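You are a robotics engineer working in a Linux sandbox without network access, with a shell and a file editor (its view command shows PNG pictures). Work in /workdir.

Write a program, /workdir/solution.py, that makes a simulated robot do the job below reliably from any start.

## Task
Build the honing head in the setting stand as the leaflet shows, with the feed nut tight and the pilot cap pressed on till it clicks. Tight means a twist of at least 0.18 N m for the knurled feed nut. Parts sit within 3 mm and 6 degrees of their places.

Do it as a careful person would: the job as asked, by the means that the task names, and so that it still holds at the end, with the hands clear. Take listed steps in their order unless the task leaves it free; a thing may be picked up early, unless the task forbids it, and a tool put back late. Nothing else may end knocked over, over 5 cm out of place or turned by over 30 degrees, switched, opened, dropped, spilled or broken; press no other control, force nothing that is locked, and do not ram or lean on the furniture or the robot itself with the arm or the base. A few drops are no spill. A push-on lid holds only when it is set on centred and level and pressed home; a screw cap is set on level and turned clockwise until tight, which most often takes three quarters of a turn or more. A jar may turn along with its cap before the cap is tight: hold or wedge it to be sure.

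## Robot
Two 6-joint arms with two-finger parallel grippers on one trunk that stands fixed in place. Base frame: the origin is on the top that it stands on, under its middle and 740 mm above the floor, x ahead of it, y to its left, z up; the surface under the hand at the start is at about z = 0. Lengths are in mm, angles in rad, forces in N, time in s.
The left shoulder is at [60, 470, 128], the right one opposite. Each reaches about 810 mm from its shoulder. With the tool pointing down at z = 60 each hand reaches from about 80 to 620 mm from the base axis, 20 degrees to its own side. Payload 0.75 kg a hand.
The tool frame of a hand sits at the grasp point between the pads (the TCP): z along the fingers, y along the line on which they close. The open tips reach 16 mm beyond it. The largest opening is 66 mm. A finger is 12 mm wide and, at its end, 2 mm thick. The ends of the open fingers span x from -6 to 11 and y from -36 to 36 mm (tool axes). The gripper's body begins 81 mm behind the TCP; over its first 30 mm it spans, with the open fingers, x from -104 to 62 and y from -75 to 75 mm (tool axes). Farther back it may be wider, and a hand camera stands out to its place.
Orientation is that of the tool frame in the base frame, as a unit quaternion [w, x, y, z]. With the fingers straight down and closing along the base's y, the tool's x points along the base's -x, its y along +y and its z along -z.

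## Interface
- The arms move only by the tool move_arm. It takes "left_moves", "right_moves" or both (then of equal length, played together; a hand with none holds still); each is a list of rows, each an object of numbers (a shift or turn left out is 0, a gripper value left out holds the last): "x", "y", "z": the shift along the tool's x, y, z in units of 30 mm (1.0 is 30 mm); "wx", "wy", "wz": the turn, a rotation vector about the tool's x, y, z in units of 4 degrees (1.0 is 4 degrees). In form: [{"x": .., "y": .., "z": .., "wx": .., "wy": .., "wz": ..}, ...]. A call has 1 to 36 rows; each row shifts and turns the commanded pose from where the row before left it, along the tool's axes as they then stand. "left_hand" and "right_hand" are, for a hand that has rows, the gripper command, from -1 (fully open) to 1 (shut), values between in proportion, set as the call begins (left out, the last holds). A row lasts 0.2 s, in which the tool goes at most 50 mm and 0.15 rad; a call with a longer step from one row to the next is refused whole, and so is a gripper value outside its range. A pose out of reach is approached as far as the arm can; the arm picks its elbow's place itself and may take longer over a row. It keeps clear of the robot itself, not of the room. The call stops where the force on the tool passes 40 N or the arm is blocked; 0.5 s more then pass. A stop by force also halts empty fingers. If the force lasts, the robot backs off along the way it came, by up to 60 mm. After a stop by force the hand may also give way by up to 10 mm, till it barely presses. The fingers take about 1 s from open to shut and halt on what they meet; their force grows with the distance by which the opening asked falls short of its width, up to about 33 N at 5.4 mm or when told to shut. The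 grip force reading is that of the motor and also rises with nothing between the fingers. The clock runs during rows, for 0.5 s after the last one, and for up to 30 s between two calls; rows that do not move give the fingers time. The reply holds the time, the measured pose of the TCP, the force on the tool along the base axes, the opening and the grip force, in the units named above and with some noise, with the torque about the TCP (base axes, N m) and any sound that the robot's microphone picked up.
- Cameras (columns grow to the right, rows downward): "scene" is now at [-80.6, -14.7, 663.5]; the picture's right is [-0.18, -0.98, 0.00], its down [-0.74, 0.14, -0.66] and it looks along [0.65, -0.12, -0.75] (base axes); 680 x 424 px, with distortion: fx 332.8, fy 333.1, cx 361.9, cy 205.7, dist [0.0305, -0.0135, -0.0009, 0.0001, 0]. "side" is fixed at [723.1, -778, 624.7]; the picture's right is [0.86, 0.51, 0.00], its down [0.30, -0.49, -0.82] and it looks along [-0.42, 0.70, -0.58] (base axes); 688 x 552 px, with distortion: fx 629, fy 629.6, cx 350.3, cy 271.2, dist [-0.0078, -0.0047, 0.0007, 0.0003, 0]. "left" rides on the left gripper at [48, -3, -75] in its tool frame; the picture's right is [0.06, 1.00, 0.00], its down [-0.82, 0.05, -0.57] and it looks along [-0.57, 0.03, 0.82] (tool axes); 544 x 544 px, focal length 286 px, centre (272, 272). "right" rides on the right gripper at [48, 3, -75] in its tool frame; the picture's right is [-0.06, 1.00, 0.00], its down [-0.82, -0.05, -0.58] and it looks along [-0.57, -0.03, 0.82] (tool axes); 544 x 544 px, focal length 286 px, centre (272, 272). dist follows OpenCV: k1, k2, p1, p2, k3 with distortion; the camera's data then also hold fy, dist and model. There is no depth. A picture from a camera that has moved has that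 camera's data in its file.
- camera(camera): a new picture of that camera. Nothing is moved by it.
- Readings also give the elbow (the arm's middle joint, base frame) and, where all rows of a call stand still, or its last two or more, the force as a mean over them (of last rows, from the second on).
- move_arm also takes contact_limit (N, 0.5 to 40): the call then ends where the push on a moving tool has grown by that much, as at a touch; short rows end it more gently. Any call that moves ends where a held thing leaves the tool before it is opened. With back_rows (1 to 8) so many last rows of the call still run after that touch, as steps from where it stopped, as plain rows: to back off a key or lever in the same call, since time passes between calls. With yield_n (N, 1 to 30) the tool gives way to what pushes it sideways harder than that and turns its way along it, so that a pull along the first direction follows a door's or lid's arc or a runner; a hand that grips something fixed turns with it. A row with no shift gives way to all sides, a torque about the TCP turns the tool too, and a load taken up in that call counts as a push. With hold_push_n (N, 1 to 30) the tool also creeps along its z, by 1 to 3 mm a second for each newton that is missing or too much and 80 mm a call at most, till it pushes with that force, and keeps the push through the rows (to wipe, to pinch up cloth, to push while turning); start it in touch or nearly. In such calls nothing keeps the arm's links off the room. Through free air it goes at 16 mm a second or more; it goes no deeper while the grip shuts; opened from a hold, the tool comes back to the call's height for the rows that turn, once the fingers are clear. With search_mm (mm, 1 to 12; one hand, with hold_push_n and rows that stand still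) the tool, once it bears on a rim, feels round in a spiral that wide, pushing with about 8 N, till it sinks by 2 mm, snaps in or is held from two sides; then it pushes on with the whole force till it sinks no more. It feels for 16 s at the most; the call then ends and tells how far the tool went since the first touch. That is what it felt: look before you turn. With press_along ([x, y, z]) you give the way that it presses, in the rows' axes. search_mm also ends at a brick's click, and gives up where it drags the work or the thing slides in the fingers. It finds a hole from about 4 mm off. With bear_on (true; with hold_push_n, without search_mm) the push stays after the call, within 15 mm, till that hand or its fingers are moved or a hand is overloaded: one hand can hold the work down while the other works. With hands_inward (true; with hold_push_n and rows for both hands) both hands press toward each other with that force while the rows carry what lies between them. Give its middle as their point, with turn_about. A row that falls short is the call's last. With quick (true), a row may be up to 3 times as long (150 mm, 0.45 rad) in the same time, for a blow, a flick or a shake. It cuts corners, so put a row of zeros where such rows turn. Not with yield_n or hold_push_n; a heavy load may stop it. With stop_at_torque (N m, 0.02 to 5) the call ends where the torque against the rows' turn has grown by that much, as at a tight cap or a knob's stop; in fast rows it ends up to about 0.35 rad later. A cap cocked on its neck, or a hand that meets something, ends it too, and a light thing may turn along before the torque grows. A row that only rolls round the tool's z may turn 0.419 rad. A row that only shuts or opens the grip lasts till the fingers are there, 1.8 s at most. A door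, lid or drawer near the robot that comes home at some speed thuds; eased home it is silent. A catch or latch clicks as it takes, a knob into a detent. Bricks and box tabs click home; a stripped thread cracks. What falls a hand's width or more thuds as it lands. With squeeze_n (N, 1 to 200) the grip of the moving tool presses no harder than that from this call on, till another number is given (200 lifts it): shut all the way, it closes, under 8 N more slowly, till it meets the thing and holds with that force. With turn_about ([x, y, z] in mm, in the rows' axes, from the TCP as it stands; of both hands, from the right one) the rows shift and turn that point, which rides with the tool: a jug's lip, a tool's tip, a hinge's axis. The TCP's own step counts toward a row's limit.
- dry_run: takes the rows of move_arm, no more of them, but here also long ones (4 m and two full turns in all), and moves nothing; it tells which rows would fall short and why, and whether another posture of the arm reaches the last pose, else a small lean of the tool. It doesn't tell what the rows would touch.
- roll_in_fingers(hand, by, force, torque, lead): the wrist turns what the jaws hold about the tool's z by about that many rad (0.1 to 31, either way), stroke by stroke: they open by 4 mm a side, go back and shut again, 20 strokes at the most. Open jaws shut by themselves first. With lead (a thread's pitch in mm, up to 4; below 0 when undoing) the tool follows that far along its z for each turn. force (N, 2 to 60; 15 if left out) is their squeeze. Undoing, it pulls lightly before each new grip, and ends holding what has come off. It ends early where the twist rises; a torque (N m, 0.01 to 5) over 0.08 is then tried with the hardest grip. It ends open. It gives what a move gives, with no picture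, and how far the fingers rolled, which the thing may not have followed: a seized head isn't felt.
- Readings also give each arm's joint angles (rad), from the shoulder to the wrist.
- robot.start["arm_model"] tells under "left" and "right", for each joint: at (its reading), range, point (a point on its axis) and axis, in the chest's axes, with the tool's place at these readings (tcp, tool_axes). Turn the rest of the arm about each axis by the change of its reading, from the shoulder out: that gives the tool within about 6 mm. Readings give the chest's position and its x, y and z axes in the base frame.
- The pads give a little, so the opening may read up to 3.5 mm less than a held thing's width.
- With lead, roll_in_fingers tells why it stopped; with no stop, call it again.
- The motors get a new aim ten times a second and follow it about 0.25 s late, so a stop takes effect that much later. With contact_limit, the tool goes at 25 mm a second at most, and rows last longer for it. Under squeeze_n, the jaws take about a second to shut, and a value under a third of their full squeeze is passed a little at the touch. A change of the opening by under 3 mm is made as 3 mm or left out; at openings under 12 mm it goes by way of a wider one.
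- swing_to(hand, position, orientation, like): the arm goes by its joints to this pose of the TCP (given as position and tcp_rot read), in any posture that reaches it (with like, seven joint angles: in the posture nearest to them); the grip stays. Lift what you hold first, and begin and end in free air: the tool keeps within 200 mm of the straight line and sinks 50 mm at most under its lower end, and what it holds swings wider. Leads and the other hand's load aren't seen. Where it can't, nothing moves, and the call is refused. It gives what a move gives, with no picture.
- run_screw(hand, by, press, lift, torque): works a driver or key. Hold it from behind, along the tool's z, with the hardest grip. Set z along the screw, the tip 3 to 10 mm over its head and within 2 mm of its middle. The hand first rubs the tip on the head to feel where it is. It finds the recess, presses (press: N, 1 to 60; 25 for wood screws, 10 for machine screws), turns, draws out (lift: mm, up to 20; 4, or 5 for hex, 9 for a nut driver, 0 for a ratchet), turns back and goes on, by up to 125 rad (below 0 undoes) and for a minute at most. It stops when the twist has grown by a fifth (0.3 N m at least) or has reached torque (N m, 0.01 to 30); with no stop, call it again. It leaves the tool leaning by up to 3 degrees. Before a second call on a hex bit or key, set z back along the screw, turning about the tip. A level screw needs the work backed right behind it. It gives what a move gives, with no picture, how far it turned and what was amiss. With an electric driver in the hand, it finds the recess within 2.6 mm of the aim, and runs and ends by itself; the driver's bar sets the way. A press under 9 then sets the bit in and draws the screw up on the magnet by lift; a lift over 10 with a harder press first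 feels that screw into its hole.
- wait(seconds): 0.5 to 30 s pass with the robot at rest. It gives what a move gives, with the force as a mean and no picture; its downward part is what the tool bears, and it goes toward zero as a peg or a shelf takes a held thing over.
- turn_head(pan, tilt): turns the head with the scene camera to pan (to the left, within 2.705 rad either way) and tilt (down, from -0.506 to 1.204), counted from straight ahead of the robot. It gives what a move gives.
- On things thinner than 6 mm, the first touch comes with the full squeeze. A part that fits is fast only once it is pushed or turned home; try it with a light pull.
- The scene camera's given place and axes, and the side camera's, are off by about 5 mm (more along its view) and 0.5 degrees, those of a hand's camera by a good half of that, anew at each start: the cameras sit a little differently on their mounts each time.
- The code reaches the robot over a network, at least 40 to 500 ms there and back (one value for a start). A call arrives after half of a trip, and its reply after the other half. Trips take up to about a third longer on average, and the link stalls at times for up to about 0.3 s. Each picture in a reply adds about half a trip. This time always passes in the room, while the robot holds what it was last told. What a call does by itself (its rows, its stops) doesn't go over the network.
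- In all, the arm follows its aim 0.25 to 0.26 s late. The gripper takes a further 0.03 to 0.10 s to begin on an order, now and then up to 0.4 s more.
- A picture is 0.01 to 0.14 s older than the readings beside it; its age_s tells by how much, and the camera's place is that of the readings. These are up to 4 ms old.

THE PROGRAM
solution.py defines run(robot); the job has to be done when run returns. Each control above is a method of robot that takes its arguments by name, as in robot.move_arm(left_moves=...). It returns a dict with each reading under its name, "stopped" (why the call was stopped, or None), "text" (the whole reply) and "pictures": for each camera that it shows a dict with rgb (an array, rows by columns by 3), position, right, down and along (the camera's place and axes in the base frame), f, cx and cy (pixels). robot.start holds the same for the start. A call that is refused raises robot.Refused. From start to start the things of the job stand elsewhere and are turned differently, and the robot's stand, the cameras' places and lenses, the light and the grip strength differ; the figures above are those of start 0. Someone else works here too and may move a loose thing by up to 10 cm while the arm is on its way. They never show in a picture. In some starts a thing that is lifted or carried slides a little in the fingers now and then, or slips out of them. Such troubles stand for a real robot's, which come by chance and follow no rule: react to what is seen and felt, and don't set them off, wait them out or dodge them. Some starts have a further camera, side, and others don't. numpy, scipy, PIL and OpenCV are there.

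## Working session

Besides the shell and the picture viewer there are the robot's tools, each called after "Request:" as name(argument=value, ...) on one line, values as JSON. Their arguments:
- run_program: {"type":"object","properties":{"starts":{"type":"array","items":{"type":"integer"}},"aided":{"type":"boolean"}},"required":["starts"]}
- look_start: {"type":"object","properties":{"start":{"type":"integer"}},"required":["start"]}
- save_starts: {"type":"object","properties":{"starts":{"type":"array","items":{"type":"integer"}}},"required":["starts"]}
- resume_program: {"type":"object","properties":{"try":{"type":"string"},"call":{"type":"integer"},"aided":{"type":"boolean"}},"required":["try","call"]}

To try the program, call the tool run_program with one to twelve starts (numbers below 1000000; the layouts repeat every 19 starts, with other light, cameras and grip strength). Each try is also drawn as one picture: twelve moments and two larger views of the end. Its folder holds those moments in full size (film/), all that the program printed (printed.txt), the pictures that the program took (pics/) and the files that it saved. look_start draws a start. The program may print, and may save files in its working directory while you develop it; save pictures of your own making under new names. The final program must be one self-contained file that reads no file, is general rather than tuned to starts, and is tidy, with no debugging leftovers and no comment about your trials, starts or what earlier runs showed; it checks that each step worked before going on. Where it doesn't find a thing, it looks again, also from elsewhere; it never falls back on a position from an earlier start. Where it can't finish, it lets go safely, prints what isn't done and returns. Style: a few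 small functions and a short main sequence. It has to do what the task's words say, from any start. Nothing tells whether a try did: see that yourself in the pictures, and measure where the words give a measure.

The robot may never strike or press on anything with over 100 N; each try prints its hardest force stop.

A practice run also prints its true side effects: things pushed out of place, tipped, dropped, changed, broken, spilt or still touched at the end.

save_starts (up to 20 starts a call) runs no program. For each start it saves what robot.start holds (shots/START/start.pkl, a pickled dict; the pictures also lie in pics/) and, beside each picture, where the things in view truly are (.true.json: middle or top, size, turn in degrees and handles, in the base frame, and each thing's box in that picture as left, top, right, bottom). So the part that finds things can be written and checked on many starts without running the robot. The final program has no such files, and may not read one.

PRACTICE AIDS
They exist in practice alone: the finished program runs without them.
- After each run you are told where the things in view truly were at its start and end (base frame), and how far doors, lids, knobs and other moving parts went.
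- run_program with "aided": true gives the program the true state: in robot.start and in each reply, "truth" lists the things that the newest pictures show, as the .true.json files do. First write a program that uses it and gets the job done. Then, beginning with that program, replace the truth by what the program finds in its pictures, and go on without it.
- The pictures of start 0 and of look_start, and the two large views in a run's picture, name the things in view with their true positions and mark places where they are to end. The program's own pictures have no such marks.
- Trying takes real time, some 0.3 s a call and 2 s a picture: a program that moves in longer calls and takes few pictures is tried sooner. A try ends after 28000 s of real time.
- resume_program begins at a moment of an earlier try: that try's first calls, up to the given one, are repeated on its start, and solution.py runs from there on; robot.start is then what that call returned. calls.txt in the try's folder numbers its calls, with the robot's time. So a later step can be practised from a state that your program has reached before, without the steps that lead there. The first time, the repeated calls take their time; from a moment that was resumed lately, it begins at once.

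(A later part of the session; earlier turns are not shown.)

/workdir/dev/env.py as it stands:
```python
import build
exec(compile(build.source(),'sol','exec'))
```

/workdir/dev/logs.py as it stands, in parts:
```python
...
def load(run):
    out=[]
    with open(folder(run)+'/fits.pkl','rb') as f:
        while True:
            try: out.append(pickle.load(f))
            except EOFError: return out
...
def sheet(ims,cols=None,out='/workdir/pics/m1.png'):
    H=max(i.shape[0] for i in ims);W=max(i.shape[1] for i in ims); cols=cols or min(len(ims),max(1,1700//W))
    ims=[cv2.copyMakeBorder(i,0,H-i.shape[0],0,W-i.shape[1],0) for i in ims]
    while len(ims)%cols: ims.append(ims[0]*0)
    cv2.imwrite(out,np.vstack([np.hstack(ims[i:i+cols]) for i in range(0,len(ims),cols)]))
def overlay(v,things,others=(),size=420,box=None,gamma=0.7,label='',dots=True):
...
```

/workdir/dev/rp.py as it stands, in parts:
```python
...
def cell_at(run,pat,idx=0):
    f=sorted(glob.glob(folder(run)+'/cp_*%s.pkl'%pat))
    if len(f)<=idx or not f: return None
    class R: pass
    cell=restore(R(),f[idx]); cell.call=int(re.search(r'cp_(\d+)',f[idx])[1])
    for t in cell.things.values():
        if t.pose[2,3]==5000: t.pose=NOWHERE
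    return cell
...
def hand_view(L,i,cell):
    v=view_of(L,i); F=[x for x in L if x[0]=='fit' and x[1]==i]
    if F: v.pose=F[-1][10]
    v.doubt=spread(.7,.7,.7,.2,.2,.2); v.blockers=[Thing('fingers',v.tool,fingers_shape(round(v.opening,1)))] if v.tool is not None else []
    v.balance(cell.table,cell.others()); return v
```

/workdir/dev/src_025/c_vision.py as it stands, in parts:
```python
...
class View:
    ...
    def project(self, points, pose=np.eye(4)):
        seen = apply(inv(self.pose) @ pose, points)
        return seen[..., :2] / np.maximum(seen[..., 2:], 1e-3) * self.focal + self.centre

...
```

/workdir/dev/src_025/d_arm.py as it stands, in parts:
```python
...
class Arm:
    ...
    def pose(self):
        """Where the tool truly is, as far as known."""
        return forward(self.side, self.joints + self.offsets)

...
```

```bash
cd /workdir/dev; cat src/i_steps.py; cat build.py; cat dbg.py
```

```text
# ---------------------------------------------------------------- handling parts

SNUG = spread(0.8, 0.5, 0.8, 0.7, 0.9, 0.7)
SLIPPED = spread(4, 1, 4, 2, 7, 2)
BODY_PLAY = spread(0.4, 0.4, 0.2, 0.15, 0.15, 1.5)
NUDGES = ((0, 0), (0, 0), (1, 0), (-1, 0), (0, 1), (0, -1), (0, 0))


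class Hold:
    """A part in the fingers: its pose in the tool as gripped and as last measured, and the opening it was gripped at."""

    def __init__(self, arm, part, grasp):
        """The pads centre the part, and turn a stone until its faces lie flat on them."""
        askew = ((grasp.azimuth + 45) % 90 - 45) * DEG * (part.kind == "stone")
        pose = inv(arm.pose) @ part.pose @ spin(askew)
        self.gripped = self.pose = shift(y=-apply(pose, grasp.point)[1]) @ pose
        self.part, self.width = part, arm.opening
        self.roll_doubt = spread(0, 0, 0, 0, 0, 2.5 * (part.kind == "body" and part.pose[2, 2] < 0.9))


def check_hold(cell, arm, view):
    """Measures where the held part sits in the fingers; it may have slid."""
    hold = arm.hold
    if abs(arm.opening - hold.width) > 3:
        raise Failed("it has left the fingers")
    view.blockers.pop()
    snug, slipped = (locate(view, hold.part.at(view.tool @ hold.gripped),
                            carry_over(doubt, shift(*-TIP) @ hold.gripped) + hold.roll_doubt, cell.others(), samples=samples)
                     for doubt, samples in ((SNUG, 6), (SLIPPED, 16)))
    if slipped.score > max(snug.score + 0.06, LEAST_SCORE[hold.part.kind]):
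        hold.gripped = hold.pose = inv(view.tool) @ slipped.pose
        say("   SLIPPED")  #DBG
    elif snug.score > LEAST_SCORE[hold.part.kind]:
        hold.pose = inv(view.tool) @ snug.pose
    view.blockers.append(hold.part.at(view.tool @ hold.pose))


def confirm(cell, arm, part, grasp):
    """Measures the part once more from where the hand is about to take it."""
    view = cell.look(arm)
    tilt = 1.5 if part.base or part.pose[2, 2] < 0.999 else 0.1
    fit = locate(view, part, doubt_about(part, 2, 0.7, tilt, tilt, 2) + doubt_in(view, part.pose), cell.others(part))
    colour = colour_match([(view, part.at(fit.pose), evidence_for(view, part.kind, cell.others(part)))], cell.others(part), part.base)
    say("   confirm", float(fit.score), float(colour)); truth(part.kind)  #DBG
    if fit.score < LEAST_SCORE[part.kind] or colour < 0.15 or norm(apply(fit.pose - part.pose + np.eye(4), grasp.point) - grasp.point) > 7:
        part.exact, part.base = False, None
        raise Failed("it is not where it was seen")
    part.pose = fit.pose


def pick(cell, arm, part, grasp):
    """Takes the part and lifts it clear."""
    arm.grip(wide_for(grasp))
    cell.travel(arm, arm.joints_for(part.pose @ grasp.tool @ shift(z=-BACK_OFF)))
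    confirm(cell, arm, part, grasp)
    part.base, part.exact = None, False
    tool = shift(z=cell.whim() - cell.whim()) @ part.pose @ grasp.tool
    arm.glide(tool @ shift(z=-24), TIP, 12)
    arm.glide(tool @ shift(z=-13), TIP, 10, 1.3)
    arm.glide(tool, TIP, 7, 1.0)
    arm.grip(0)
    if abs(arm.opening + 1 - grasp.width) > 2.5:
        raise Failed("the fingers did not close on it")
    arm.hold = Hold(arm, part, grasp)
    arm.line(shift(z=12) @ arm.pose, 6)
    arm.line(shift(z=40) @ arm.target, 14)
    check_hold(cell, arm, cell.look(arm, ()))
    rise_clear(cell, arm)
    stamp(part.kind, "picked"); truth(part.kind)  #DBG


def observe(cell, arm, job):
    """Measures the held part and the job's anchor in one picture. Returns the anchor's pose."""
    anchor = job.anchor
    view = cell.look(arm, FIXTURES if anchor.kind == "robot" else [(anchor.base or anchor).kind])
    check_hold(cell, arm, view)
    if anchor.kind == "body" and arm.hold.part.kind == "stone":
        fit = locate(view, anchor, BODY_PLAY + doubt_in(view, anchor.pose), cell.others(anchor))
        if fit.score > 0.35 and fit.count > 100:
            anchor.pose = anchor.pose @ spin(untwist(inv(anchor.pose) @ fit.pose)[5])
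            return fit.pose
    return anchor.pose


def lower(arm, seat, job):
    """Lets the held part down towards the seat step by step. Tells whether it got to where it is let go."""
    def height():
        return (arm.pose @ arm.hold.pose)[2, 3] - seat[2, 3]

    goal = job.entry + 7
    while height() > job.release + 1 and height() - goal < 7.5:
        if height() > job.entry - 3:
            goal -= 4
            arm.glide(shift(z=goal) @ seat @ inv(arm.hold.pose), arm.hold.pose[:3, 3], 4)
        else:
            goal -= np.clip(height() - job.release - 1, 3, 9)
            arm.line(shift(z=goal) @ seat @ inv(arm.hold.pose), 3)
        say("   lower", float(goal), float(height()), (arm.pose @ arm.hold.pose - seat)[:2, 3], arm.reply[arm.side + "_ft_force"])  #DBG
    return height() < max(job.release, 0) + 3.5


def insert(cell, arm, job):
    """Carries the held part over the best of the job's seats and lets it down. Returns that seat."""
    hold = arm.hold
    seat = best_seat(cell, arm, hold.part, inv(hold.pose), hold.width, job, slack=1.5)[1]
    if seat is None:
        raise Failed("it cannot be set in as it is held")
    cell.travel(arm, arm.joints_for(shift(z=job.hover) @ job.anchor.pose @ seat @ inv(hold.pose), -0.03))
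    for nudge in NUDGES:
        for height, tolerance in ((job.entry + 15, np.inf), (job.entry + 7, 0.7)):
            place = shift(*nudge) @ observe(cell, arm, job) @ seat
            arm.glide(shift(z=height) @ place @ inv(hold.pose), hold.pose[:3, 3], 8, tolerance)
        truth(hold.part.kind)  #DBG
        if lower(arm, place, job):
            return seat
        stamp("BLOCKED"); cell.look(arm, ()); truth(hold.part.kind)  #DBG
        arm.line(shift(z=job.entry + 20) @ place @ inv(hold.pose), 8)
    raise Failed("it does not go in")


def rise_clear(cell, arm):
    """Lifts the hand straight up until there is room round it."""
    rise = 0
    while (rise < 130 and cell.gap(arm, arm.joints_for(shift(z=rise) @ arm.target, -1), arm.opening, hold=arm.hold) < 15
           and arm.joints_for(shift(z=rise + 10) @ arm.target, -0.03) is not None):
        rise += 10
    if rise:
        arm.line(shift(z=rise) @ arm.target, 15)


def set_down(cell, arm, job):
    """Sets the held part in one of the job's seats, draws the hand back and checks that the part sits there."""
    seat = insert(cell, arm, job)
    part, width, arm.hold = arm.hold.part, arm.hold.width, None
    part.pose = job.anchor.pose @ seat
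    arm.line(arm.pose)
    arm.grip(width + (6 if part.kind == "stone" else 10))
    arm.line(arm.target @ shift(z=-BACK_OFF), 12)
    rise_clear(cell, arm)
    if job.anchor.kind != "robot":
        views = [cell.look(arm, [(job.anchor.base or job.anchor).kind])]
        measure(cell, part, views, list(seat_stances(part, job, [seat])), freely=False)
        part.exact = bool(part.base)


def free_hands(cell):
    """After a mishap: notes what has fallen, sets down what is still held and lifts the hands clear."""
    for arm in cell.arms:
        if arm.hold:
            part = arm.hold.part
            arm.grip(0)
            part.pose = level(shift(*apply(arm.pose @ arm.hold.pose, part.shape.middle)))
            if abs(arm.opening - arm.hold.width) > 3:
                arm.hold = None
        if not arm.hold and arm.opening < FULL_OPENING - 3:
            arm.grip(arm.opening + 10)
        rise_clear(cell, arm)
        if arm.hold:
            for stop in stopovers(cell, part):
                if best_seat(cell, arm, part, inv(arm.hold.pose), arm.hold.width, stop, slack=1.5)[0] < 8 - 4 * cell.whim():
                    return set_down(cell, arm, stop)
            raise Failed("there is no place to set it down")


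def install(cell, kind):
    """Takes a part of this kind a step nearer to its place in the head. Tells whether it is there."""
    stand = cell.things["stand"]
    parts = [thing for thing in cell.others() if thing.kind == kind and thing.base is not stand]
    for stray in [part for part in parts if not part.base][:1]:
        find(cell, stray)
        if stray.base is stand:
            return True
        parts = [stray]
    part, job = next_move(cell, parts, job_for(cell, parts[0]))
    if not part.exact:
        find(cell, part)
    cost, arm, grasp = best_grasp(cell, part, job)
    if cost < np.inf:
        say("grasp", part.kind, arm.side, float(cost), (part.pose @ grasp.tool)[:3, 2], grasp.width, "to", job.anchor.kind)  #DBG
        pick(cell, arm, part, grasp)
        set_down(cell, arm, job)
    return part.base is stand


# ---------------------------------------------------------------- working from above

NUT_SEAT, THREAD_PITCH = 128, 1.05


def hand_over_head(cell, part, height, opening):
    """Brings the better hand, pointing straight down, until its finger tips are 12 mm over this height on the part."""
    def cost(option):
        arm, tool = option
        stages = [(tool @ spin(angle) @ shift(z=-back), opening) for back, angle in ((0, 0), (0, 1), (25, 1), (50, 0))]
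        return rate(cell, arm, stages, part, np.inf, 3) + cell.whim()

    axis = part.pose @ shift(z=height + TIP[2])
    arm, tool = min(((arm, axis @ turn @ pointing(0, 0)) for arm in cell.arms for turn in turns(15)), key=cost)
    arm.grip(opening)
    cell.travel(arm, arm.joints_for(tool @ shift(z=-50)))
    cell.look(arm, ["stand"])
    arm.glide(shift(*apply(part.pose, (0, 0, height + TIP[2] + 12)) - tool[:3, 3]) @ tool, TIP, 12)
    return arm


def aim_tips(arm, point, aside, step, tolerance):
    """Shifts the hand until this point lies between its finger tips, `aside` from the tool's axis."""
    tips = (aside, 0, TIP[2])
    arm.glide(shift(*point - apply(arm.target, tips)) @ arm.target, tips, step, tolerance)


def tighten(cell):
    """Screws the nut down in strokes of the wrist until the twist rises, then twists it as hard as the fingers can."""
    body, nut = cell.things["body"], cell.things["nut"]
    arm = hand_over_head(cell, nut, 4, 46)
    sign, tight_before = joint_signs(arm.side)[5], False

    def take(last_joint, aside):
        arm.roll(last_joint - sign * arm.goal[5])
        aim_tips(arm, apply(nut.pose, (0, 0, 4)), aside, 6, 0.8)
        arm.grip(0)
        if abs(arm.opening - 31) > 2.5:
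            raise Failed("the fingers did not close on the nut")

    def leave():
        arm.grip(46)
        arm.line(shift(z=10) @ arm.target)

    for _ in range(14):
        take(-2.6, 1)
        arm.line(shift(z=-2) @ arm.target)
        start, stopped = arm.joints[5], arm.roll(5.2, stop_at_torque=0.16)
        height = (inv(body.pose) @ nut.pose)[2, 3] - sign * (arm.joints[5] - start) * THREAD_PITCH / (2 * np.pi)
        nut.pose = body.pose @ shift(z=max(height, NUT_SEAT))
        leave()
        if stopped:
            take(0, 3)
            tight = arm.roll(0.4, 0.05, stop_at_torque=0.19)
            arm.roll(0.25, 0.08)
            leave()
            say("tight", tight, float(height))  #DBG
            if tight and (tight_before or height < NUT_SEAT + 1):
                nut.pose = body.pose @ shift(z=NUT_SEAT)
                arm.line(shift(z=35) @ arm.target, 12)
                cell.look(arm, ()); truth("nut")  #DBG
                return True
            tight_before = tight
    raise Failed("the nut does not get tight")


def press_cap(cell):
    """Pushes the cap down with the finger tips until it clicks."""
    cap = cell.things["cap"]
    if not any("snap" in arm.heard for arm in cell.arms):
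        arm = hand_over_head(cell, cap, 18, 3)
        aim_tips(arm, apply(cap.pose, (0, 0, 23)), 4, 6, 0.7)
        start = arm.target
        while "snap" not in arm.heard and arm.push < 30 and start[2, 3] - arm.target[2, 3] < 50 and start[2, 3] - arm.pose[2, 3] < 13:
            arm.line(shift(z=-3) @ arm.target)
            say("   press", float(start[2, 3] - arm.pose[2, 3]), arm.reply[arm.side + "_ft_force"], (arm.pose - start)[:2, 3])  #DBG
        arm.line(shift(z=35) @ start, 8)
        cell.look(arm, ()); truth("cap")  #DBG
        if "snap" not in arm.heard:
            raise Failed("it has not clicked")
    return True
import sys,glob,re,os
D=os.path.dirname(os.path.abspath(__file__))
def source(debug=True):
    s=''.join(open(f).read() for f in sorted(glob.glob(D+'/src/*.py')))
    if debug: return s+open(D+'/dbg.py').read()
    return ''.join(l for l in s.splitlines(True) if '#DBG' not in l).rstrip()+'\n'
if __name__=='__main__':
    a=sys.argv[1:] 
    s=source(False) if a==['final'] else source()+''.join(open(D+'/'+f).read() for f in a)
    compile(s,'solution.py','exec'); open(D+'/../solution.py','w').write(s); print(len(s.splitlines()),'lines')

import pickle, time, os
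np.set_printoptions(precision=2, suppress=True, linewidth=170)
DBG = dict(out=None, n=0, robot=None, live=False, time=0)
def say(*a):
    if DBG['live']: print(*['%.2f' % x if isinstance(x, float) else x for x in a], file=DBG['out'], flush=True)
    elif DBG.get('echo'): print(*['%.2f' % x if isinstance(x, float) else x for x in a])
def dump(x):
    if DBG['live']:
        with open('fits.pkl', 'ab') as f: pickle.dump(x, f)
def keep_picture(view, picture, cam):
    DBG['n'] += 1; view.id = DBG['n']
    if DBG['live']:
        meta = {k: v for k, v in picture.items() if k != 'rgb'}
        dump(('pic', view.id, cam, meta, cv2.imencode('.png', picture['rgb'])[1], view.pose, getattr(view, 'joints', None), getattr(view, 'tool', None), DBG['robot'].opening(cam)))
def pack(t): return (t.kind, t.pose)
def record(view, thing, cov, others, guesses, fit):
    dump(('fit', getattr(view, 'id', 0), pack(thing), cov, [pack(o) for o in others], guesses, fit.pose, fit.info, fit.score, fit.count, view.pose))
    d = untwist(inv(thing.pose) @ fit.pose)
    say('   fit', '#%d' % getattr(view, 'id', 0), thing.kind, float(fit.score), fit.count, d[:3], d[3:] / DEG)
class Spy:
    STD = ('time', 'left_', 'right_', 'chest', 'head', 'left joints', 'right joints', 'stops so far')
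    def __init__(s, robot):
        s.r = robot; s.start = robot.start; s.Refused = robot.Refused; s.last = robot.start; s.n = 0
        DBG.update(out=open('log.txt', 'w'), live=True, robot=s)
    def opening(s, cam): return s.last.get(cam + '_opening')
    def __getattr__(s, name):
        def call(**kw):
            if s.last['time'] > DBG.get('limit', 1150): raise SystemExit('TIME')
            r = getattr(s.r, name)(**kw); s.n += 1
            if 'left_position' in r:
                s.last = r
                dump(('call', s.n, name, kw, {k: v for k, v in r.items() if k not in ('pictures', 'truth')}))
                x = ' | '.join(l for l in r['text'].split('\n') if not l.startswith(s.STD))
                if x: say('   >>', s.n, name, x[:400])
            if r.get('truth'):
                s.truth = r['truth']
                if name == 'camera': dump(('true', DBG['n'] + 1, r['truth']))
            return r
        return call
def stamp(*a):
    r = DBG['robot']
    if r: say('==', *a, '| call', r.n, 't', r.last['time'], 'cpu', time.process_time(), 'MB', __import__('resource').getrusage(0).ru_maxrss // 1024)
def checkpoint(cell, name):
    r = DBG['robot']
    if not r: return
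    stamp(name)
    key = {id(t): k for k, t in cell.things.items()}
    state = dict(things={k: (t.kind, t.pose, t.base and key[id(t.base)], t.exact) for k, t in cell.things.items()},
                 arms=[{k: v for k, v in a.__dict__.items() if k not in ('hold', 'reply', 'robot')} for a in cell.arms],
                 hold=[a.hold and (key[id(a.hold.part)], {k: v for k, v in a.hold.__dict__.items() if k != 'part'}) for a in cell.arms],
                 cal=cell.calibration and {k: v for k, v in cell.calibration.__dict__.items() if k not in ('arms', 'fixtures')}, call=r.n, last={k: v for k, v in r.last.items() if k != 'pictures'},
                 extra={k: v for k, v in cell.__dict__.items() if k not in ('robot', 'arms', 'things', 'calibration')})
    pickle.dump(state, open('cp_%03d_%s.pkl' % (r.n, name.split()[-1]), 'wb'))
def restore(robot, path):
    s = pickle.load(open(path, 'rb')); robot.start = robot.last = s['last']; robot.n = s['call']; cell = Cell(robot)
    cell.things = {k: Thing(*v[:2]) for k, v in s['things'].items()}; cell.__dict__.update(s['extra'])
    for k, v in s['things'].items(): cell.things[k].base, cell.things[k].exact = v[2] and cell.things[v[2]], v[3]
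    for a, d, h in zip(cell.arms, s['arms'], s['hold']):
        a.__dict__.update(d)
        if np.allclose(a.goal, PARKED): a.goal = PARKED
        if h: a.hold = Hold.__new__(Hold); a.hold.__dict__.update(h[1]); a.hold.part = cell.things[h[0]]
    cell.calibration = Calibration(cell.arms, [cell.things[k] for k in FIXTURES]); cell.calibration.__dict__.update(s['cal'])
    return cell
def say_stances(part, stances):
    for s in sorted(stances, key=lambda s: -s.score)[:3]:
        say('   stance', part.kind, 'seat' if s.job else 'free', float(s.handicap), float(s.score), s.detail, s.thing.middle, s.thing.pose[:3, 2], '%.0f' % (np.arctan2(s.thing.pose[1, 0], s.thing.pose[0, 0]) / DEG))
def truth(name):
    r = DBG['robot']
    if r and hasattr(r, 'truth'): say('   TRUTH', name, [(t['centre'], t['yaw'], t['tilt']) for t in r.truth if name in t['name']])
```

```bash
cd /workdir/runs/025_start115; ls; ls film | head -20; grep -n "" log.txt | grep -v "   fit" | awk -F: '{n=$1; $1=""; print n":"$0}' | sed -n '/grasp stone right 3.12/,/== again/p' | cut -c1-220
```

```text
calls.txt
cp_025_things.pkl
cp_063_body.pkl
cp_094_stone.pkl
cp_131_stone.pkl
cp_200_again.pkl
cp_228_trouble.pkl
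cp_238_trouble.pkl
cp_248_trouble.pkl
cp_258_trouble.pkl
cp_268_trouble.pkl
cp_278_trouble.pkl
cp_286_trouble.pkl
cp_294_trouble.pkl
cp_302_go.pkl
cp_302_trouble.pkl
cp_303_withdrawing.pkl
film
film.png
fits.pkl
log.txt
pics
printed.txt
solution.py
00_0s.png
01_34s.png
02_63s.png
03_106s.png
04_154s.png
05_220s.png
06_273s.png
07_360s.png
08_416s.png
09_494s.png
10_520s.png
11_599s.png
366: grasp stone right 3.12 [ 0.5   0.   -0.86] 11.80 to body
367:    grip 25.80 26.00 0.00
368:    travel left 17 [ 0.15 -0.45  1.7   0.    1.75  0.15]
369:    travel right 23 [ 1.5   0.71  0.97 -0.6   1.39  1.58]
371:    sight holder 1.19
373:    sight rack 3.72
375:    confirm 0.72 0.59
376:    TRUTH stone [([270.0, -118.0, 79.0], -90.0, 0), ([271.0, -82.0, 79.0], 90.0, 0), ([240.0, 115.0, 37.0], 180.0, 0), ([240.0, 65.0, 37.0], 180.0, 0)]
377:    glide [ 1.8  -0.72  1.1 ] [-0.8, 0.7, 2.3]
378:    glide [-0.33  0.66 -0.13] [-1.3, 0.6, 2.8]
379:    glide [-0.11  0.44 -0.33] [0.0, 0.4, 2.7]
380:    grip 0 11.00 28.00
383:    SLIPPED
384: == stone picked | call 146 t 236.80 cpu 42.77 MB 195
385:    TRUTH stone [([270.0, -118.0, 79.0], -90.0, 0), ([271.0, -82.0, 79.0], 90.0, 0), ([240.0, 115.0, 37.0], 180.0, 0), ([241.0, 64.0, 76.0], 180.0, 5)]
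386:    travel right 44 [ 0.96  0.38  1.13  0.2   1.79 -2.14]
388:    sight stand 0.49
392:    glide [ 0.35  0.28 -1.35] [-0.1, 1.9, 2.9]
394:    sight stand 0.39
397:    SLIPPED
399:    glide [ 1.33 -1.59 -0.28] [-4.6, -5.9, -3.0]
400:    glide [ 1.09 -0.93 -0.18] [-5.8, -6.8, -3.8]
401:    glide [ 0.06 -0.12 -0.03] [-5.8, -6.1, -2.0]
402:    TRUTH stone [([270.0, -118.0, 79.0], -90.0, 0), ([271.0, -82.0, 79.0], 90.0, 0), ([240.0, 115.0, 37.0], 180.0, 0), ([289.0, -100.0, 139.0], 0.0, 2)]
403:    glide [-0.19  0.86  0.59] [0.7, 0.5, 1.5]
404:    lower 56.50 57.09 [-0.19  0.86] [0.7, 0.5, 1.5]
405:    glide [1.11 0.49 0.68] [-0.6, 0.6, 1.5]
406:    lower 52.50 53.18 [1.11 0.49] [-0.6, 0.6, 1.5]
407:    glide [-0.26  1.11  4.41] [3.3, 4.4, 11.3]
408:    lower 48.50 52.91 [-0.26  1.11] [3.3, 4.4, 11.3]
409:    glide [-0.78  1.68  6.74] [2.6, 3.8, 15.4]
410:    lower 44.50 51.24 [-0.78  1.68] [2.6, 3.8, 15.4]
411:    glide [0.1  1.07 5.39] [-1.3, -0.2, 14.4]
412:    lower 40.50 45.89 [0.1  1.07] [-1.3, -0.2, 14.4]
413:    lower 31.50 38.72 [-0.77  1.04] [0.1, 0.6, 15.5]
414:    lower 22.50 30.02 [-1.05  0.97] [-1.3, -0.5, 16.3]
415: == BLOCKED | call 161 t 260.40 cpu 44.65 MB 195
416:    TRUTH stone [([271.0, -118.0, 79.0], -90.0, 0), ([271.0, -82.0, 79.0], 90.0, 0), ([240.0, 115.0, 37.0], 180.0, 0), ([288.0, -99.0, 131.0], -1.0, 6)]
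418:    sight stand 0.41
421:    SLIPPED
423:    glide [-0.95  0.96 -1.93] [5.4, 7.8, 0.9]
425:    sight stand 0.05
429:    glide [ 0.57  0.69 -1.81] [-0.3, -0.4, 2.2]
430:    glide [ 0.45  0.65 -2.1 ] [0.7, 0.3, 1.9]
431:    glide [ 0.33  0.63 -2.2 ] [0.3, -0.8, 1.5]
432:    glide [-0.85 -1.11 -3.77] [-1.1, -1.7, -0.4]
433:    glide [-1.2  -1.6  -4.46] [-1.6, -2.4, 0.7]
434:    glide [-0.42 -0.96 -4.48] [-2.8, -4.3, -1.0]
435:    TRUTH stone [([271.0, -118.0, 79.0], -90.0, 0), ([270.0, -82.0, 79.0], 90.0, 0), ([240.0, 115.0, 37.0], 180.0, 0), ([288.0, -100.0, 151.0], 1.0, 11)]
436:    glide [ 2.03  1.13 -3.2 ] [2.6, 3.4, 1.9]
437:    lower 56.50 53.30 [2.03 1.13] [2.6, 3.4, 1.9]
438:    glide [ 0.47  0.47 -2.38] [3.5, 3.7, 0.7]
439:    lower 52.50 50.12 [0.47 0.47] [3.5, 3.7, 0.7]
440:    lower 43.50 43.51 [0.45 0.32] [2.3, 1.5, 2.3]
441:    lower 34.50 35.90 [0.28 0.59] [2.5, 2.7, 5.7]
442:    lower 25.50 35.05 [-0.32  2.14] [1.9, 2.4, 14.8]
443: == BLOCKED | call 177 t 276.00 cpu 46.01 MB 195
444:    TRUTH stone [([271.0, -117.0, 79.0], -90.0, 1), ([271.0, -82.0, 79.0], 90.0, 1), ([240.0, 115.0, 37.0], 180.0, 0), ([288.0, -99.0, 131.0], 0.0, 14)]
446:    sight stand 0.09
450:    glide [-0.38  1.36  1.39] [4.5, 8.2, 1.2]
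452:    sight stand 0.05
456:    glide [0.68 0.93 0.14] [0.2, 0.7, 1.7]
457:    glide [-0.57 -0.93 -1.74] [-2.4, -3.1, -1.4]
458:    glide [-0.75 -1.67 -2.73] [-1.8, -2.4, -0.6]
459:    glide [ 0.69  0.28 -3.05] [-0.3, 0.3, 0.7]
460:    glide [ 0.68  0.27 -3.14] [-0.3, -0.2, 0.0]
461:    glide [ 0.36  0.25 -3.14] [-2.1, -1.6, 0.2]
462:    TRUTH stone [([271.0, -118.0, 79.0], -90.0, 0), ([271.0, -82.0, 79.0], 90.0, 0), ([240.0, 115.0, 37.0], 180.0, 0), ([290.0, -99.0, 154.0], 0.0, 14)]
463:    glide [ 0.99  0.4  -0.96] [0.6, 3.4, 1.8]
464:    lower 56.50 55.54 [0.99 0.4 ] [0.6, 3.4, 1.8]
465:    glide [-0.18  0.2  -0.44] [0.9, 2.8, 1.8]
466:    lower 52.50 52.06 [-0.18  0.2 ] [0.9, 2.8, 1.8]
467:    glide [-0.01  0.22 -0.74] [2.4, 3.0, 1.6]
468:    lower 48.50 47.76 [-0.01  0.22] [2.4, 3.0, 1.6]
469:    lower 39.50 39.85 [0.17 0.56] [0.9, 2.3, 1.2]
470:    lower 30.50 31.93 [ 0.76 -0.25] [1.5, 1.3, 2.4]
471:    lower 21.50 25.00 [2.6  0.36] [0.3, 1.1, 2.1]
472:    lower 12.50 16.21 [ 4.87 -0.86] [1.6, 0.9, 3.3]
473:    lower 9.29 12.99 [ 5.48 -0.65] [2.6, 1.5, 3.7]
474:    grip 17.00 17.00 0.10
476:    sight stand 0.24
482:    stance stone seat 0.00 0.50 [0.52 0.49 0.02] [282.13 -96.45  79.15] [0.02 0.   1.  ] -0
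483:    stance stone seat 0.07 0.45 [0.55 0.52 0.02] [282.89 -96.3   85.36] [0.02 0.   1.  ] -0
484:    stance stone seat 0.07 0.42 [0.52 0.49 0.01] [283.55 -96.3   92.69] [0.01 0.   1.  ] -0
485: == again | call 200 t 298.00 cpu 48.46 MB 195
```

```bash
cd /workdir/dev; cat logs.py; cat rp.py; cat u7.py
```

```text
from env import *
import glob,sys
def folder(run):
    a,b=run.split('_'); return f'/workdir/runs/{int(a):03d}_start{b}'
def load(run):
    out=[]
    with open(folder(run)+'/fits.pkl','rb') as f:
        while True:
            try: out.append(pickle.load(f))
            except EOFError: return out
def view_of(L,i):
    e=[x for x in L if x[0]=='pic' and x[1]==i][0]; pic=dict(e[3]); pic['rgb']=cv2.imdecode(e[4],1); v=View(pic); v.pose=e[5]; v.id=i; v.joints=e[6]; v.tool=e[7]; v.opening=e[8]; v.cam=e[2]; v.pic=pic
    return v
def sheet(ims,cols=None,out='/workdir/pics/m1.png'):
    H=max(i.shape[0] for i in ims);W=max(i.shape[1] for i in ims); cols=cols or min(len(ims),max(1,1700//W))
    ims=[cv2.copyMakeBorder(i,0,H-i.shape[0],0,W-i.shape[1],0) for i in ims]
    while len(ims)%cols: ims.append(ims[0]*0)
    cv2.imwrite(out,np.vstack([np.hstack(ims[i:i+cols]) for i in range(0,len(ims),cols)]))
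def overlay(v,things,others=(),size=420,box=None,gamma=0.7,label='',dots=True):
    us=[v.project(v.visible(t,[o for o in list(things)+list(others) if o is not t])[0],t.pose) for t in things]
    if box is None:
        u=np.vstack([v.project(t.shape.corners,t.pose) for t in things]) if things else np.array([[0,0],v.size])
        lo=np.clip(u.min(0)-12,0,v.size-20).astype(int); hi=np.clip(u.max(0)+12,lo+20,v.size).astype(int)
    else: lo,hi=np.array(box[:2]),np.array(box[2:])
    sc=size/(hi-lo).max()
    im=(255*(np.clip(v.image[lo[1]:hi[1],lo[0]:hi[0],::-1],0,255)/255)**gamma).astype(np.uint8)
    im=cv2.resize(im,None,fx=sc,fy=sc,interpolation=cv2.INTER_CUBIC if sc>1 else cv2.INTER_AREA)
    for uu,col in zip(us*dots,[(0,255,0),(0,0,255),(255,0,255),(255,255,0)]*9):
        for p in (uu-lo+0.5)*sc-0.5: cv2.circle(im,(int(p[0]*16),int(p[1]*16)),10,col,-1,cv2.LINE_AA,4)
    cv2.putText(im,label,(3,14),0,0.5,(0,255,255),1,cv2.LINE_AA); return im
def thing_of(p,v): return Thing(p[0],p[1],fingers_shape(round(v.opening,1)) if p[0]=='fingers' else None)
if __name__=='__main__':
    # logs.py RUN size item... ; item = 12 (whole picture), 12:stone (fit crop), 12:stone- (no dots), 12@x0,y0,x1,y1
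    L=load(sys.argv[1]); size=int(sys.argv[2]); ims=[]
    for a in sys.argv[3:]:
        box=None
        if '@' in a: a,box=a.split('@'); box=list(map(int,box.split(',')))
        dots=not a.endswith('-'); a=a.rstrip('-'); i,_,kind=a.partition(':'); v=view_of(L,int(i))
        F=[x for x in L if x[0]=='fit' and x[1]==int(i) and x[2][0]==kind]
        if F:
            f=F[-1]; v.pose=f[10]
            if v.tool is not None and kind!='fingers': v.blockers=[Thing('fingers',v.tool,fingers_shape(round(v.opening,1)))]
            ims.append(overlay(v,[thing_of((kind,f[6]),v)],[thing_of(o,v) for o in f[4]],size,box,label='%s %.2f'%(a,f[8]),dots=dots))
        else: ims.append(overlay(v,[],size=size,box=box,label=a,gamma=0.8))
    sheet(ims)
from logs import *
import env,os,re
from q10 import offline_cell
def cell_at(run,pat,idx=0):
    f=sorted(glob.glob(folder(run)+'/cp_*%s.pkl'%pat))
    if len(f)<=idx or not f: return None
    class R: pass
    cell=restore(R(),f[idx]); cell.call=int(re.search(r'cp_(\d+)',f[idx])[1])
    for t in cell.things.values():
        if t.pose[2,3]==5000: t.pose=NOWHERE
    return cell
def pics_by_call(L):
    n=0; out=[]
    for x in L:
        if x[0]=='call': n=x[1]
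        if x[0]=='pic': out.append((n,x[1],x[2]))
    return out
def hand_view(L,i,cell):
    v=view_of(L,i); F=[x for x in L if x[0]=='fit' and x[1]==i]
    if F: v.pose=F[-1][10]
    v.doubt=spread(.7,.7,.7,.2,.2,.2); v.blockers=[Thing('fingers',v.tool,fingers_shape(round(v.opening,1)))] if v.tool is not None else []
    v.balance(cell.table,cell.others()); return v
from logs import *
L=load(sys.argv[1]); a,b=map(int,sys.argv[2:4]); side=sys.argv[4]
for x in L:
    if x[0]=='call' and a<=x[1]<=b:
        r=x[4]; print(x[1],x[2],len(x[3].get(side+'_moves',[])),r[side+'_position'],np.array(r[side+'_joint angles']),r[side+'_ft_force'],r[side+'_opening'],r['time'])
```

```bash
cd /workdir/runs/025_start115; sed -n '366,485p' log.txt | grep "fit" | cut -c1-200
```

```text
   fit #36 holder 0.51 172 [0.1  2.12 1.06] [ 0.39 -0.09  0.09]
   fit #36 rack 0.65 284 [0.32 1.38 0.  ] [ 0.2  -0.47 -0.27]
   fit #36 stone 0.72 190 [-0.27 -0.39  0.23] [ 0.25 -0.04 -0.07]
   fit #37 stone 0.61 295 [ 0.06 -0.27  0.29] [-0.32  0.17  0.04]
   fit #37 stone 0.67 270 [-5.02 -0.25 -6.35] [-0.24 10.82 -0.63]
   fit #38 stand 0.76 242 [-0.37 -0.27 -0.75] [-0.06  0.08 -0.01]
   fit #38 stone 0.61 274 [ 1.11  0.31 -0.58] [ 0.27 -0.45  0.04]
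   fit #38 stone 0.62 276 [ 0.42  0.33 -2.99] [ 0.27 -0.49  0.09]
   fit #38 body 0.58 285 [ 0.74  0.44 -0.09] [ 0.03 -0.09 -0.42]
   fit #39 stand 0.77 241 [-0.3   0.26 -0.56] [ 0.03  0.08 -0.  ]
   fit #39 stone 0.55 274 [ 0.48  0.28 -0.62] [0.25 0.04 0.  ]
   fit #39 stone 0.63 274 [ 3.03  0.26 -3.73] [ 0.21 -3.95  0.04]
   fit #39 body 0.56 269 [0.7  0.66 0.19] [ 0.06 -0.1  -0.16]
   fit #41 stand 0.77 217 [ 0.02  0.35 -0.64] [ 0.05  0.01 -0.02]
   fit #41 stone 0.45 272 [-0.13  0.55  0.43] [ 0.4  -0.14 -0.42]
   fit #41 stone 0.51 266 [-4.08  0.5   4.92] [ 0.41  5.06 -1.49]
   fit #41 body 0.65 297 [0.75 0.72 0.13] [ 0.08 -0.06  0.05]
   fit #42 stand 0.78 252 [-0.26  0.    0.01] [-0.    0.08 -0.01]
   fit #42 stone 0.46 267 [0.49 0.16 0.18] [ 0.18 -0.28 -0.15]
   fit #42 stone 0.48 254 [-9.74  1.6  -2.34] [ 1.87 11.97  0.24]
   fit #42 body 0.56 269 [0.58 0.54 0.27] [ 0.06 -0.07  0.02]
   fit #44 stand 0.76 250 [ 0.21 -0.17 -0.25] [-0.02  0.   -0.01]
   fit #44 stone 0.43 266 [-0.13 -0.41  0.44] [-0.32  0.21 -0.1 ]
   fit #44 stone 0.46 276 [-0.59  0.    4.47] [ 0.17  3.08 -0.41]
   fit #44 body 0.56 288 [0.9  0.35 0.28] [ 0.03 -0.11  0.22]
   fit #45 stand 0.78 265 [-0.13 -0.09 -0.09] [-0.01  0.05 -0.04]
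   fit #45 stone 0.46 270 [0.93 0.31 0.36] [ 0.53 -0.56 -0.04]
   fit #45 stone 0.48 280 [-11.21   1.28  -0.59] [ 1.63 12.26  0.31]
   fit #45 body 0.54 256 [0.7  0.49 0.22] [ 0.02 -0.09 -0.37]
   fit #46 stand 0.63 384 [-0.05  0.   -0.4 ] [0.02 0.   0.07]
   fit #46 stone 0.52 164 [-1.23  0.4   0.27] [-0.12  0.93  0.23]
   fit #46 stone 0.55 183 [ 0.58  0.43 -0.81] [-0.07  0.8   0.14]
   fit #46 stone 0.52 197 [ 1.9   0.43 -5.69] [-0.07  0.44  0.  ]
   fit #46 stone 0.46 217 [ 1.1   0.51 -7.72] [-0.01  0.97 -0.12]
   fit #46 stone 0.25 304 [-0.26  0.25  3.88] [-2.36 -0.91 -1.83]
```

```bash
cd /workdir/dev; OMP_NUM_THREADS=1 python3 logs.py 25_115 400 37:stone 38:stone 39:stone 40 41:stone 42:stone 44:stone 45:stone
```

```text
(no output)
```

View /workdir/pics/m1.png

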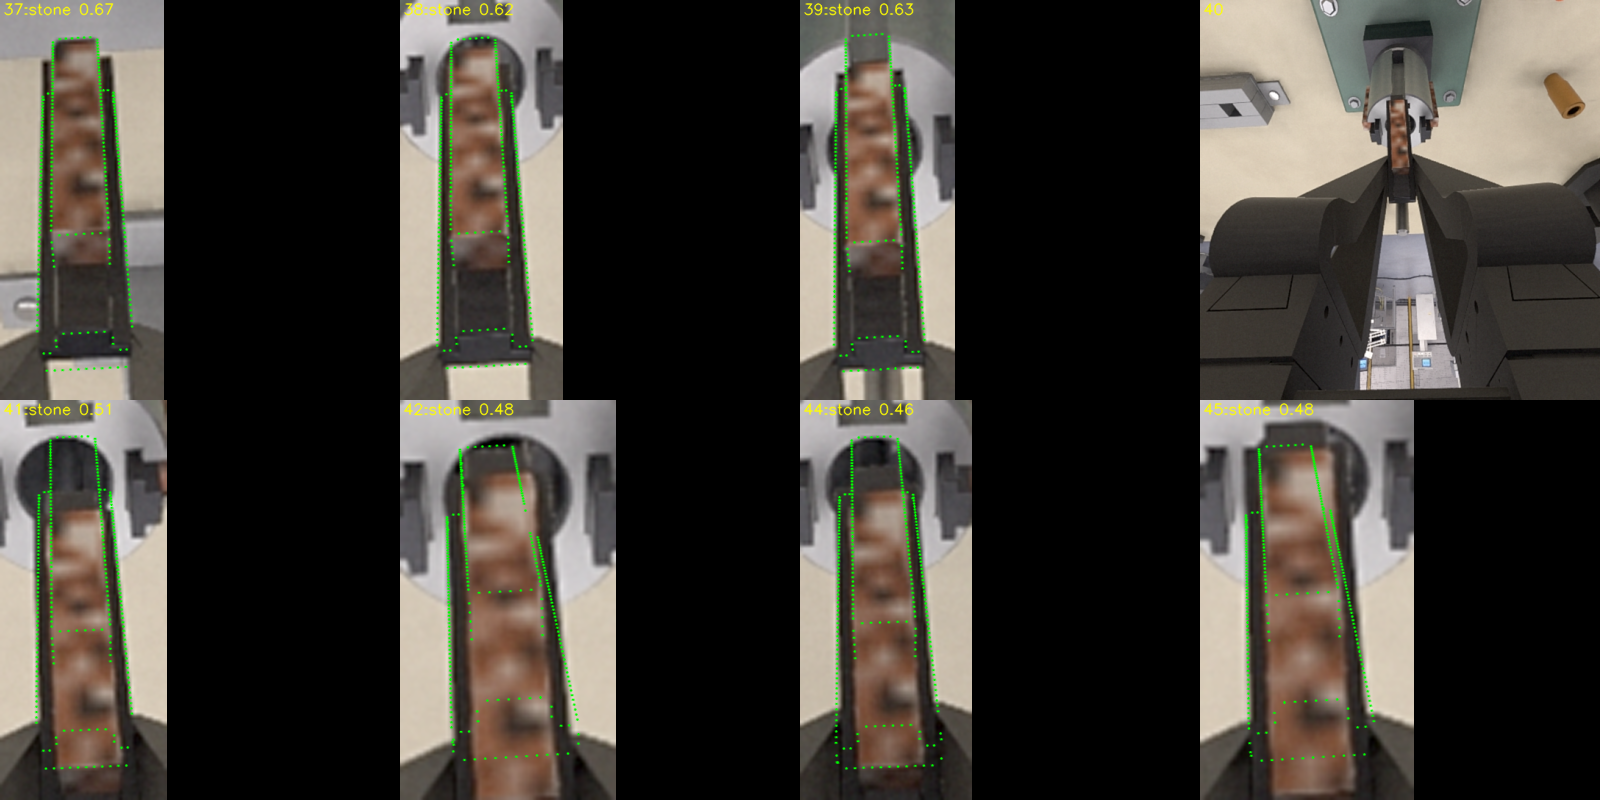

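```bash
cd /workdir/dev; sed -n '485,640p' ../runs/025_start115/log.txt | grep -v "   fit" | cut -c1-200 | head -60; grep -o "fit #[0-9]* stone" ../runs/025_start115/log.txt | uniq | tail -32 | head -12
```

```text
== again | call 200 t 298.00 cpu 48.46 MB 195
   travel right 27 [ 0.15 -0.45  1.7   0.    1.75  0.15]
   travel right 13 [0.88 0.49 1.04 0.2  1.81 0.95]
   sight stand 1.23
   travel right 13 [ 0.15 -0.45  1.7   0.    1.75  0.15]
   travel left 19 [ 0.98  0.67  0.78  0.42  1.45 -1.08]
   sight stand 0.19
   stance stone seat 0.00 0.56 [0.74 0.55 0.56 0.02] [282.03 -96.32  79.12] [0.01 0.   1.  ] 1
   stance stone seat 0.07 0.46 [0.7  0.51 0.52 0.02] [281.88 -95.95  82.44] [0.02 0.   1.  ] 1
   stance stone seat 0.07 0.40 [0.54 0.47 0.47 0.01] [281.24 -95.9   90.71] [0.01 0.01 1.  ] 1
   stance stone free 0.00 0.36 [0.34 0.54 0.48 0.4 ] [281.37 -96.41  73.  ] [ 0. -0.  1.] 162
   stance stone free 0.00 0.34 [0.61 0.61 0.58 0.01] [281.69 -95.58  72.99] [ 0. -0.  1.] 3
   stance stone free 0.00 -0.12 [0.  0.  0.  0.4] [262.47 -99.91  47.  ] [0. 0. 1.] -105
   stance stone free 0.04 -0.04 [0.13 0.   0.12 0.4 ] [ 259.27 -118.13   47.66] [ 0.74  0.67 -0.  ] -50
   stance stone free 0.04 -0.12 [0.12 0.19 0.13 0.08] [ 265.16 -112.86   47.64] [-0.74 -0.68  0.  ] -58
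   stance stone free 0.04 -0.15 [0.  0.  0.  0.4] [ 306.73 -125.05    5.65] [-0. -1.  0.] -153
   stance stone free 0.08 0.27 [0.   0.65 0.57 0.08] [278.84 -99.57  72.18] [0.21 0.4  0.89] 70
   stance stone free 0.08 0.26 [0.   0.64 0.48 0.32] [ 274.49 -107.85   74.13] [0.18 0.28 0.94] -118
   stance stone free 0.08 -0.20 [0.  0.  0.  0.4] [ 271.84 -109.51   72.52] [0.32 0.27 0.91] 40
   travel left 19 [ 0.15 -0.45  1.7   0.    1.75  0.15]
   travel right 9 [0.85 0.1  1.78 0.03 1.57 0.33]
   sight strip 1.20
   sight stand 0.87
   travel right 9 [ 0.84 -0.7   2.55  0.05  0.84 -0.25]
   sight stand 0.43
   sight strip 0.55
   stance stone free 0.00 0.38 [0.36 0.41 0.37 0.02] [ 228.88 -244.79   30.99] [-0. -0.  1.] 44
   stance stone free 0.00 0.38 [0.36 0.41 0.37 0.02] [ 229.44 -245.22   31.  ] [-0. -0.  1.] 76
   stance stone free 0.00 0.33 [0.32 0.34 0.33 0.01] [ 227.92 -245.02   30.98] [-0. -0.  1.] 60
   stance stone free 0.04 0.36 [0.2  0.39 0.31 0.28] [ 238.28 -224.52    5.65] [-0.45 -0.9   0.  ] -28
   stance stone free 0.04 0.29 [0.2  0.37 0.31 0.08] [ 238.4  -224.5     5.62] [ 0.44  0.9  -0.  ] -28
   stance stone free 0.04 0.13 [0.18 0.25 0.22 0.06] [ 239.05 -223.08    4.9 ] [ 0.46  0.89 -0.  ] -27
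   travel right 4 [ 0.72 -0.41  2.37  0.13  0.75 -0.43]
   sight stand 0.19
   sight strip 0.41
   travel right 9 [ 1.02  0.27  1.53 -0.26  1.6  -0.52]
   sight holder 1.21
   sight stand 0.09
   stance stone free 0.00 0.28 [0.21 0.16 0.19 0.28] [ 299.77 -210.89   31.  ] [-0.  0.  1.] 61
   stance stone free 0.00 0.21 [0.25 0.2  0.22 0.31] [ 299.64 -212.43   34.49] [-0.  0.  1.] 46
   stance stone free 0.00 0.21 [0.21 0.19 0.2  0.37] [ 298.97 -212.34   34.49] [-0.  0.  1.] 59
   stance stone free 0.04 0.41 [0.49 0.54 0.48 0.01] [ 284.42 -160.28    8.32] [ 1.  0. -0.] -90
   stance stone free 0.04 0.17 [0.42 0.   0.39 0.01] [ 285.71 -156.6     4.94] [1.   0.01 0.  ] -90
   stance stone free 0.04 0.15 [0.38 0.25 0.33 0.27] [ 289.59 -151.52    9.4 ] [1.   0.01 0.  ] -90
   stance stone free 0.08 0.30 [0.37 0.13 0.2  0.6 ] [ 295.18 -217.51   27.49] [-0.31 -0.61  0.73] -132
   stance stone free 0.08 0.05 [0.28 0.07 0.1  0.16] [ 294.41 -219.25   24.58] [-0.35 -0.62  0.7 ] 66
   stance stone free 0.08 0.05 [0.4  0.1  0.17 0.08] [ 292.46 -223.41   26.71] [-0.39 -0.67  0.63] -116
   travel right 15 [ 0.15 -0.45  1.7   0.    1.75  0.15]
   travel right 11 [ 0.89 -0.09  2.03  0.03  0.74 -0.2 ]
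   sight stand 0.35
   travel right 13 [0.81 0.69 0.93 0.17 1.73 0.84]
   sight stand 0.94
   stance stone free 0.00 0.12 [0.14 0.02 0.12 0.01] [362.96 -79.46  31.  ] [-0.  0.  1.] -150
   stance stone free 0.00 0.11 [0.14 0.02 0.11 0.01] [367.05 -84.04  31.  ] [ 0. -0.  1.] 150
fit #78 stone
fit #79 stone
fit #78 stone
fit #79 stone
fit #78 stone
fit #79 stone
fit #78 stone
fit #79 stone
fit #81 stone
fit #82 stone
fit #81 stone
fit #82 stone
```

```bash
cd /workdir/dev; grep -n "stance\|measured\|TRUTH stone" ../runs/025_start115/log.txt | sed -n '/335/p' | head -24 | cut -c1-200; grep -B40 "measured stone 0.62" ../runs/025_start115/log.txt | grep -o "fit #[0-9]*" | uniq | sort -u
```

```text
652:   stance stone free 0.04 0.13 [ 0.24  0.7   0.44 -0.1 ] [335.27 -97.04   5.84] [-0.96  0.3   0.01] 80
661:   stance stone free 0.08 0.62 [0.53 0.75 0.64 0.67] [335.   -94.95  11.37] [ 0.94 -0.28 -0.2 ] 177
664:measured stone 0.62 [335.   -94.95  11.37] [ 0.94 -0.28 -0.2 ] None
724:   stance stone free 0.08 0.57 [0.47 0.56 0.5  0.52] [335.25 -94.03  10.79] [-0.94  0.28  0.21] -178
725:   stance stone free 0.08 0.51 [0.57 0.56 0.56 0.65] [335.23 -94.32  10.67] [ 0.94 -0.28 -0.2 ] 178
726:   stance stone free 0.08 0.15 [ 0.41  0.4   0.4  -0.07] [335.59 -93.02  12.25] [ 0.94 -0.28 -0.2 ] 71
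727:measured stone 0.57 [335.25 -94.03  10.79] [-0.94  0.28  0.21] None
762:   stance stone free 0.04 0.32 [0.67 0.23 0.48 0.38] [335.71 -93.4    5.64] [ 0.91 -0.42 -0.01] 92
773:   stance stone free 0.08 0.55 [0.6  0.49 0.52 0.46] [335.61 -94.68  10.18] [-0.94  0.28  0.2 ] 150
774:   stance stone free 0.08 0.43 [0.63 0.52 0.55 0.52] [335.61 -94.43   9.88] [ 0.94 -0.28 -0.2 ] 155
776:measured stone 0.55 [335.61 -94.68  10.18] [-0.94  0.28  0.2 ] None
824:   stance stone free 0.08 0.54 [0.57 0.67 0.59 0.64] [335.01 -94.61  10.5 ] [ 0.94 -0.28 -0.2 ] 179
825:   stance stone free 0.08 0.47 [0.53 0.41 0.46 0.4 ] [335.19 -94.72  10.49] [-0.94  0.28  0.2 ] 134
827:measured stone 0.54 [335.01 -94.61  10.5 ] [ 0.94 -0.28 -0.2 ] None
873:   stance stone free 0.08 0.48 [0.61 0.58 0.58 0.56] [335.06 -94.83  10.17] [ 0.94 -0.28 -0.2 ] 159
874:   stance stone free 0.08 0.14 [ 0.39  0.35  0.36 -0.19] [335.2  -93.88  14.87] [-0.94  0.25  0.22] -88
875:   stance stone free 0.08 0.10 [ 0.49  0.32  0.4  -0.17] [335.38 -94.32  12.35] [ 0.94 -0.28 -0.2 ] 69
876:measured stone 0.48 [335.06 -94.83  10.17] [ 0.94 -0.28 -0.2 ] None
924:   stance stone free 0.08 0.50 [0.56 0.53 0.54 0.69] [335.03 -94.8   10.57] [ 0.94 -0.28 -0.2 ] 179
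926:   stance stone free 0.08 0.19 [ 0.42  0.3   0.37 -0.29] [335.07 -97.89  16.65] [ 0.94 -0.27 -0.21] 69
927:measured stone 0.50 [335.03 -94.8   10.57] [ 0.94 -0.28 -0.2 ] None
973:   stance stone free 0.08 0.61 [0.57 0.56 0.56 0.53] [335.31 -94.58  10.52] [-0.94  0.28  0.21] 173
974:   stance stone free 0.08 0.55 [0.62 0.6  0.6  0.66] [335.32 -94.7   10.33] [ 0.94 -0.28 -0.21] 174
976:measured stone 0.61 [335.31 -94.58  10.52] [-0.94  0.28  0.21] None
fit #57
fit #58
```

```bash
cd /workdir/dev; cat > t1.py <<'E'
from rp import *
L=load('25_115')
ims=[]
cell=cell_at('25_115','trouble',0)
st=[t for t in cell.things.values() if t.kind=='stone' and not t.base][0]
print(st.pose, cell.things['stand'].pose[:3,3])
for i in (57,58,60,61):
    v=hand_view(L,i,cell)
    c=v.project(st.middle).astype(int)
    ims.append(overlay(v,[st],size=420,box=[max(c[0]-90,0),max(c[1]-90,0),c[0]+90,c[1]+90],label=str(i),dots=False))
for i in (57,58,60,61):
    v=hand_view(L,i,cell)
    ims.append(overlay(v,[st],size=420,label=str(i)))
sheet(ims,4)
E
OMP_NUM_THREADS=1 python3 t1.py
```

```text
[[ -0.21   0.28   0.94 305.92]
 [  0.01   0.96  -0.28 -86.15]
 [ -0.98  -0.05  -0.2   17.53]
 [  0.     0.     0.     1.  ]] [264.2  -96.47  -0.47]
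```

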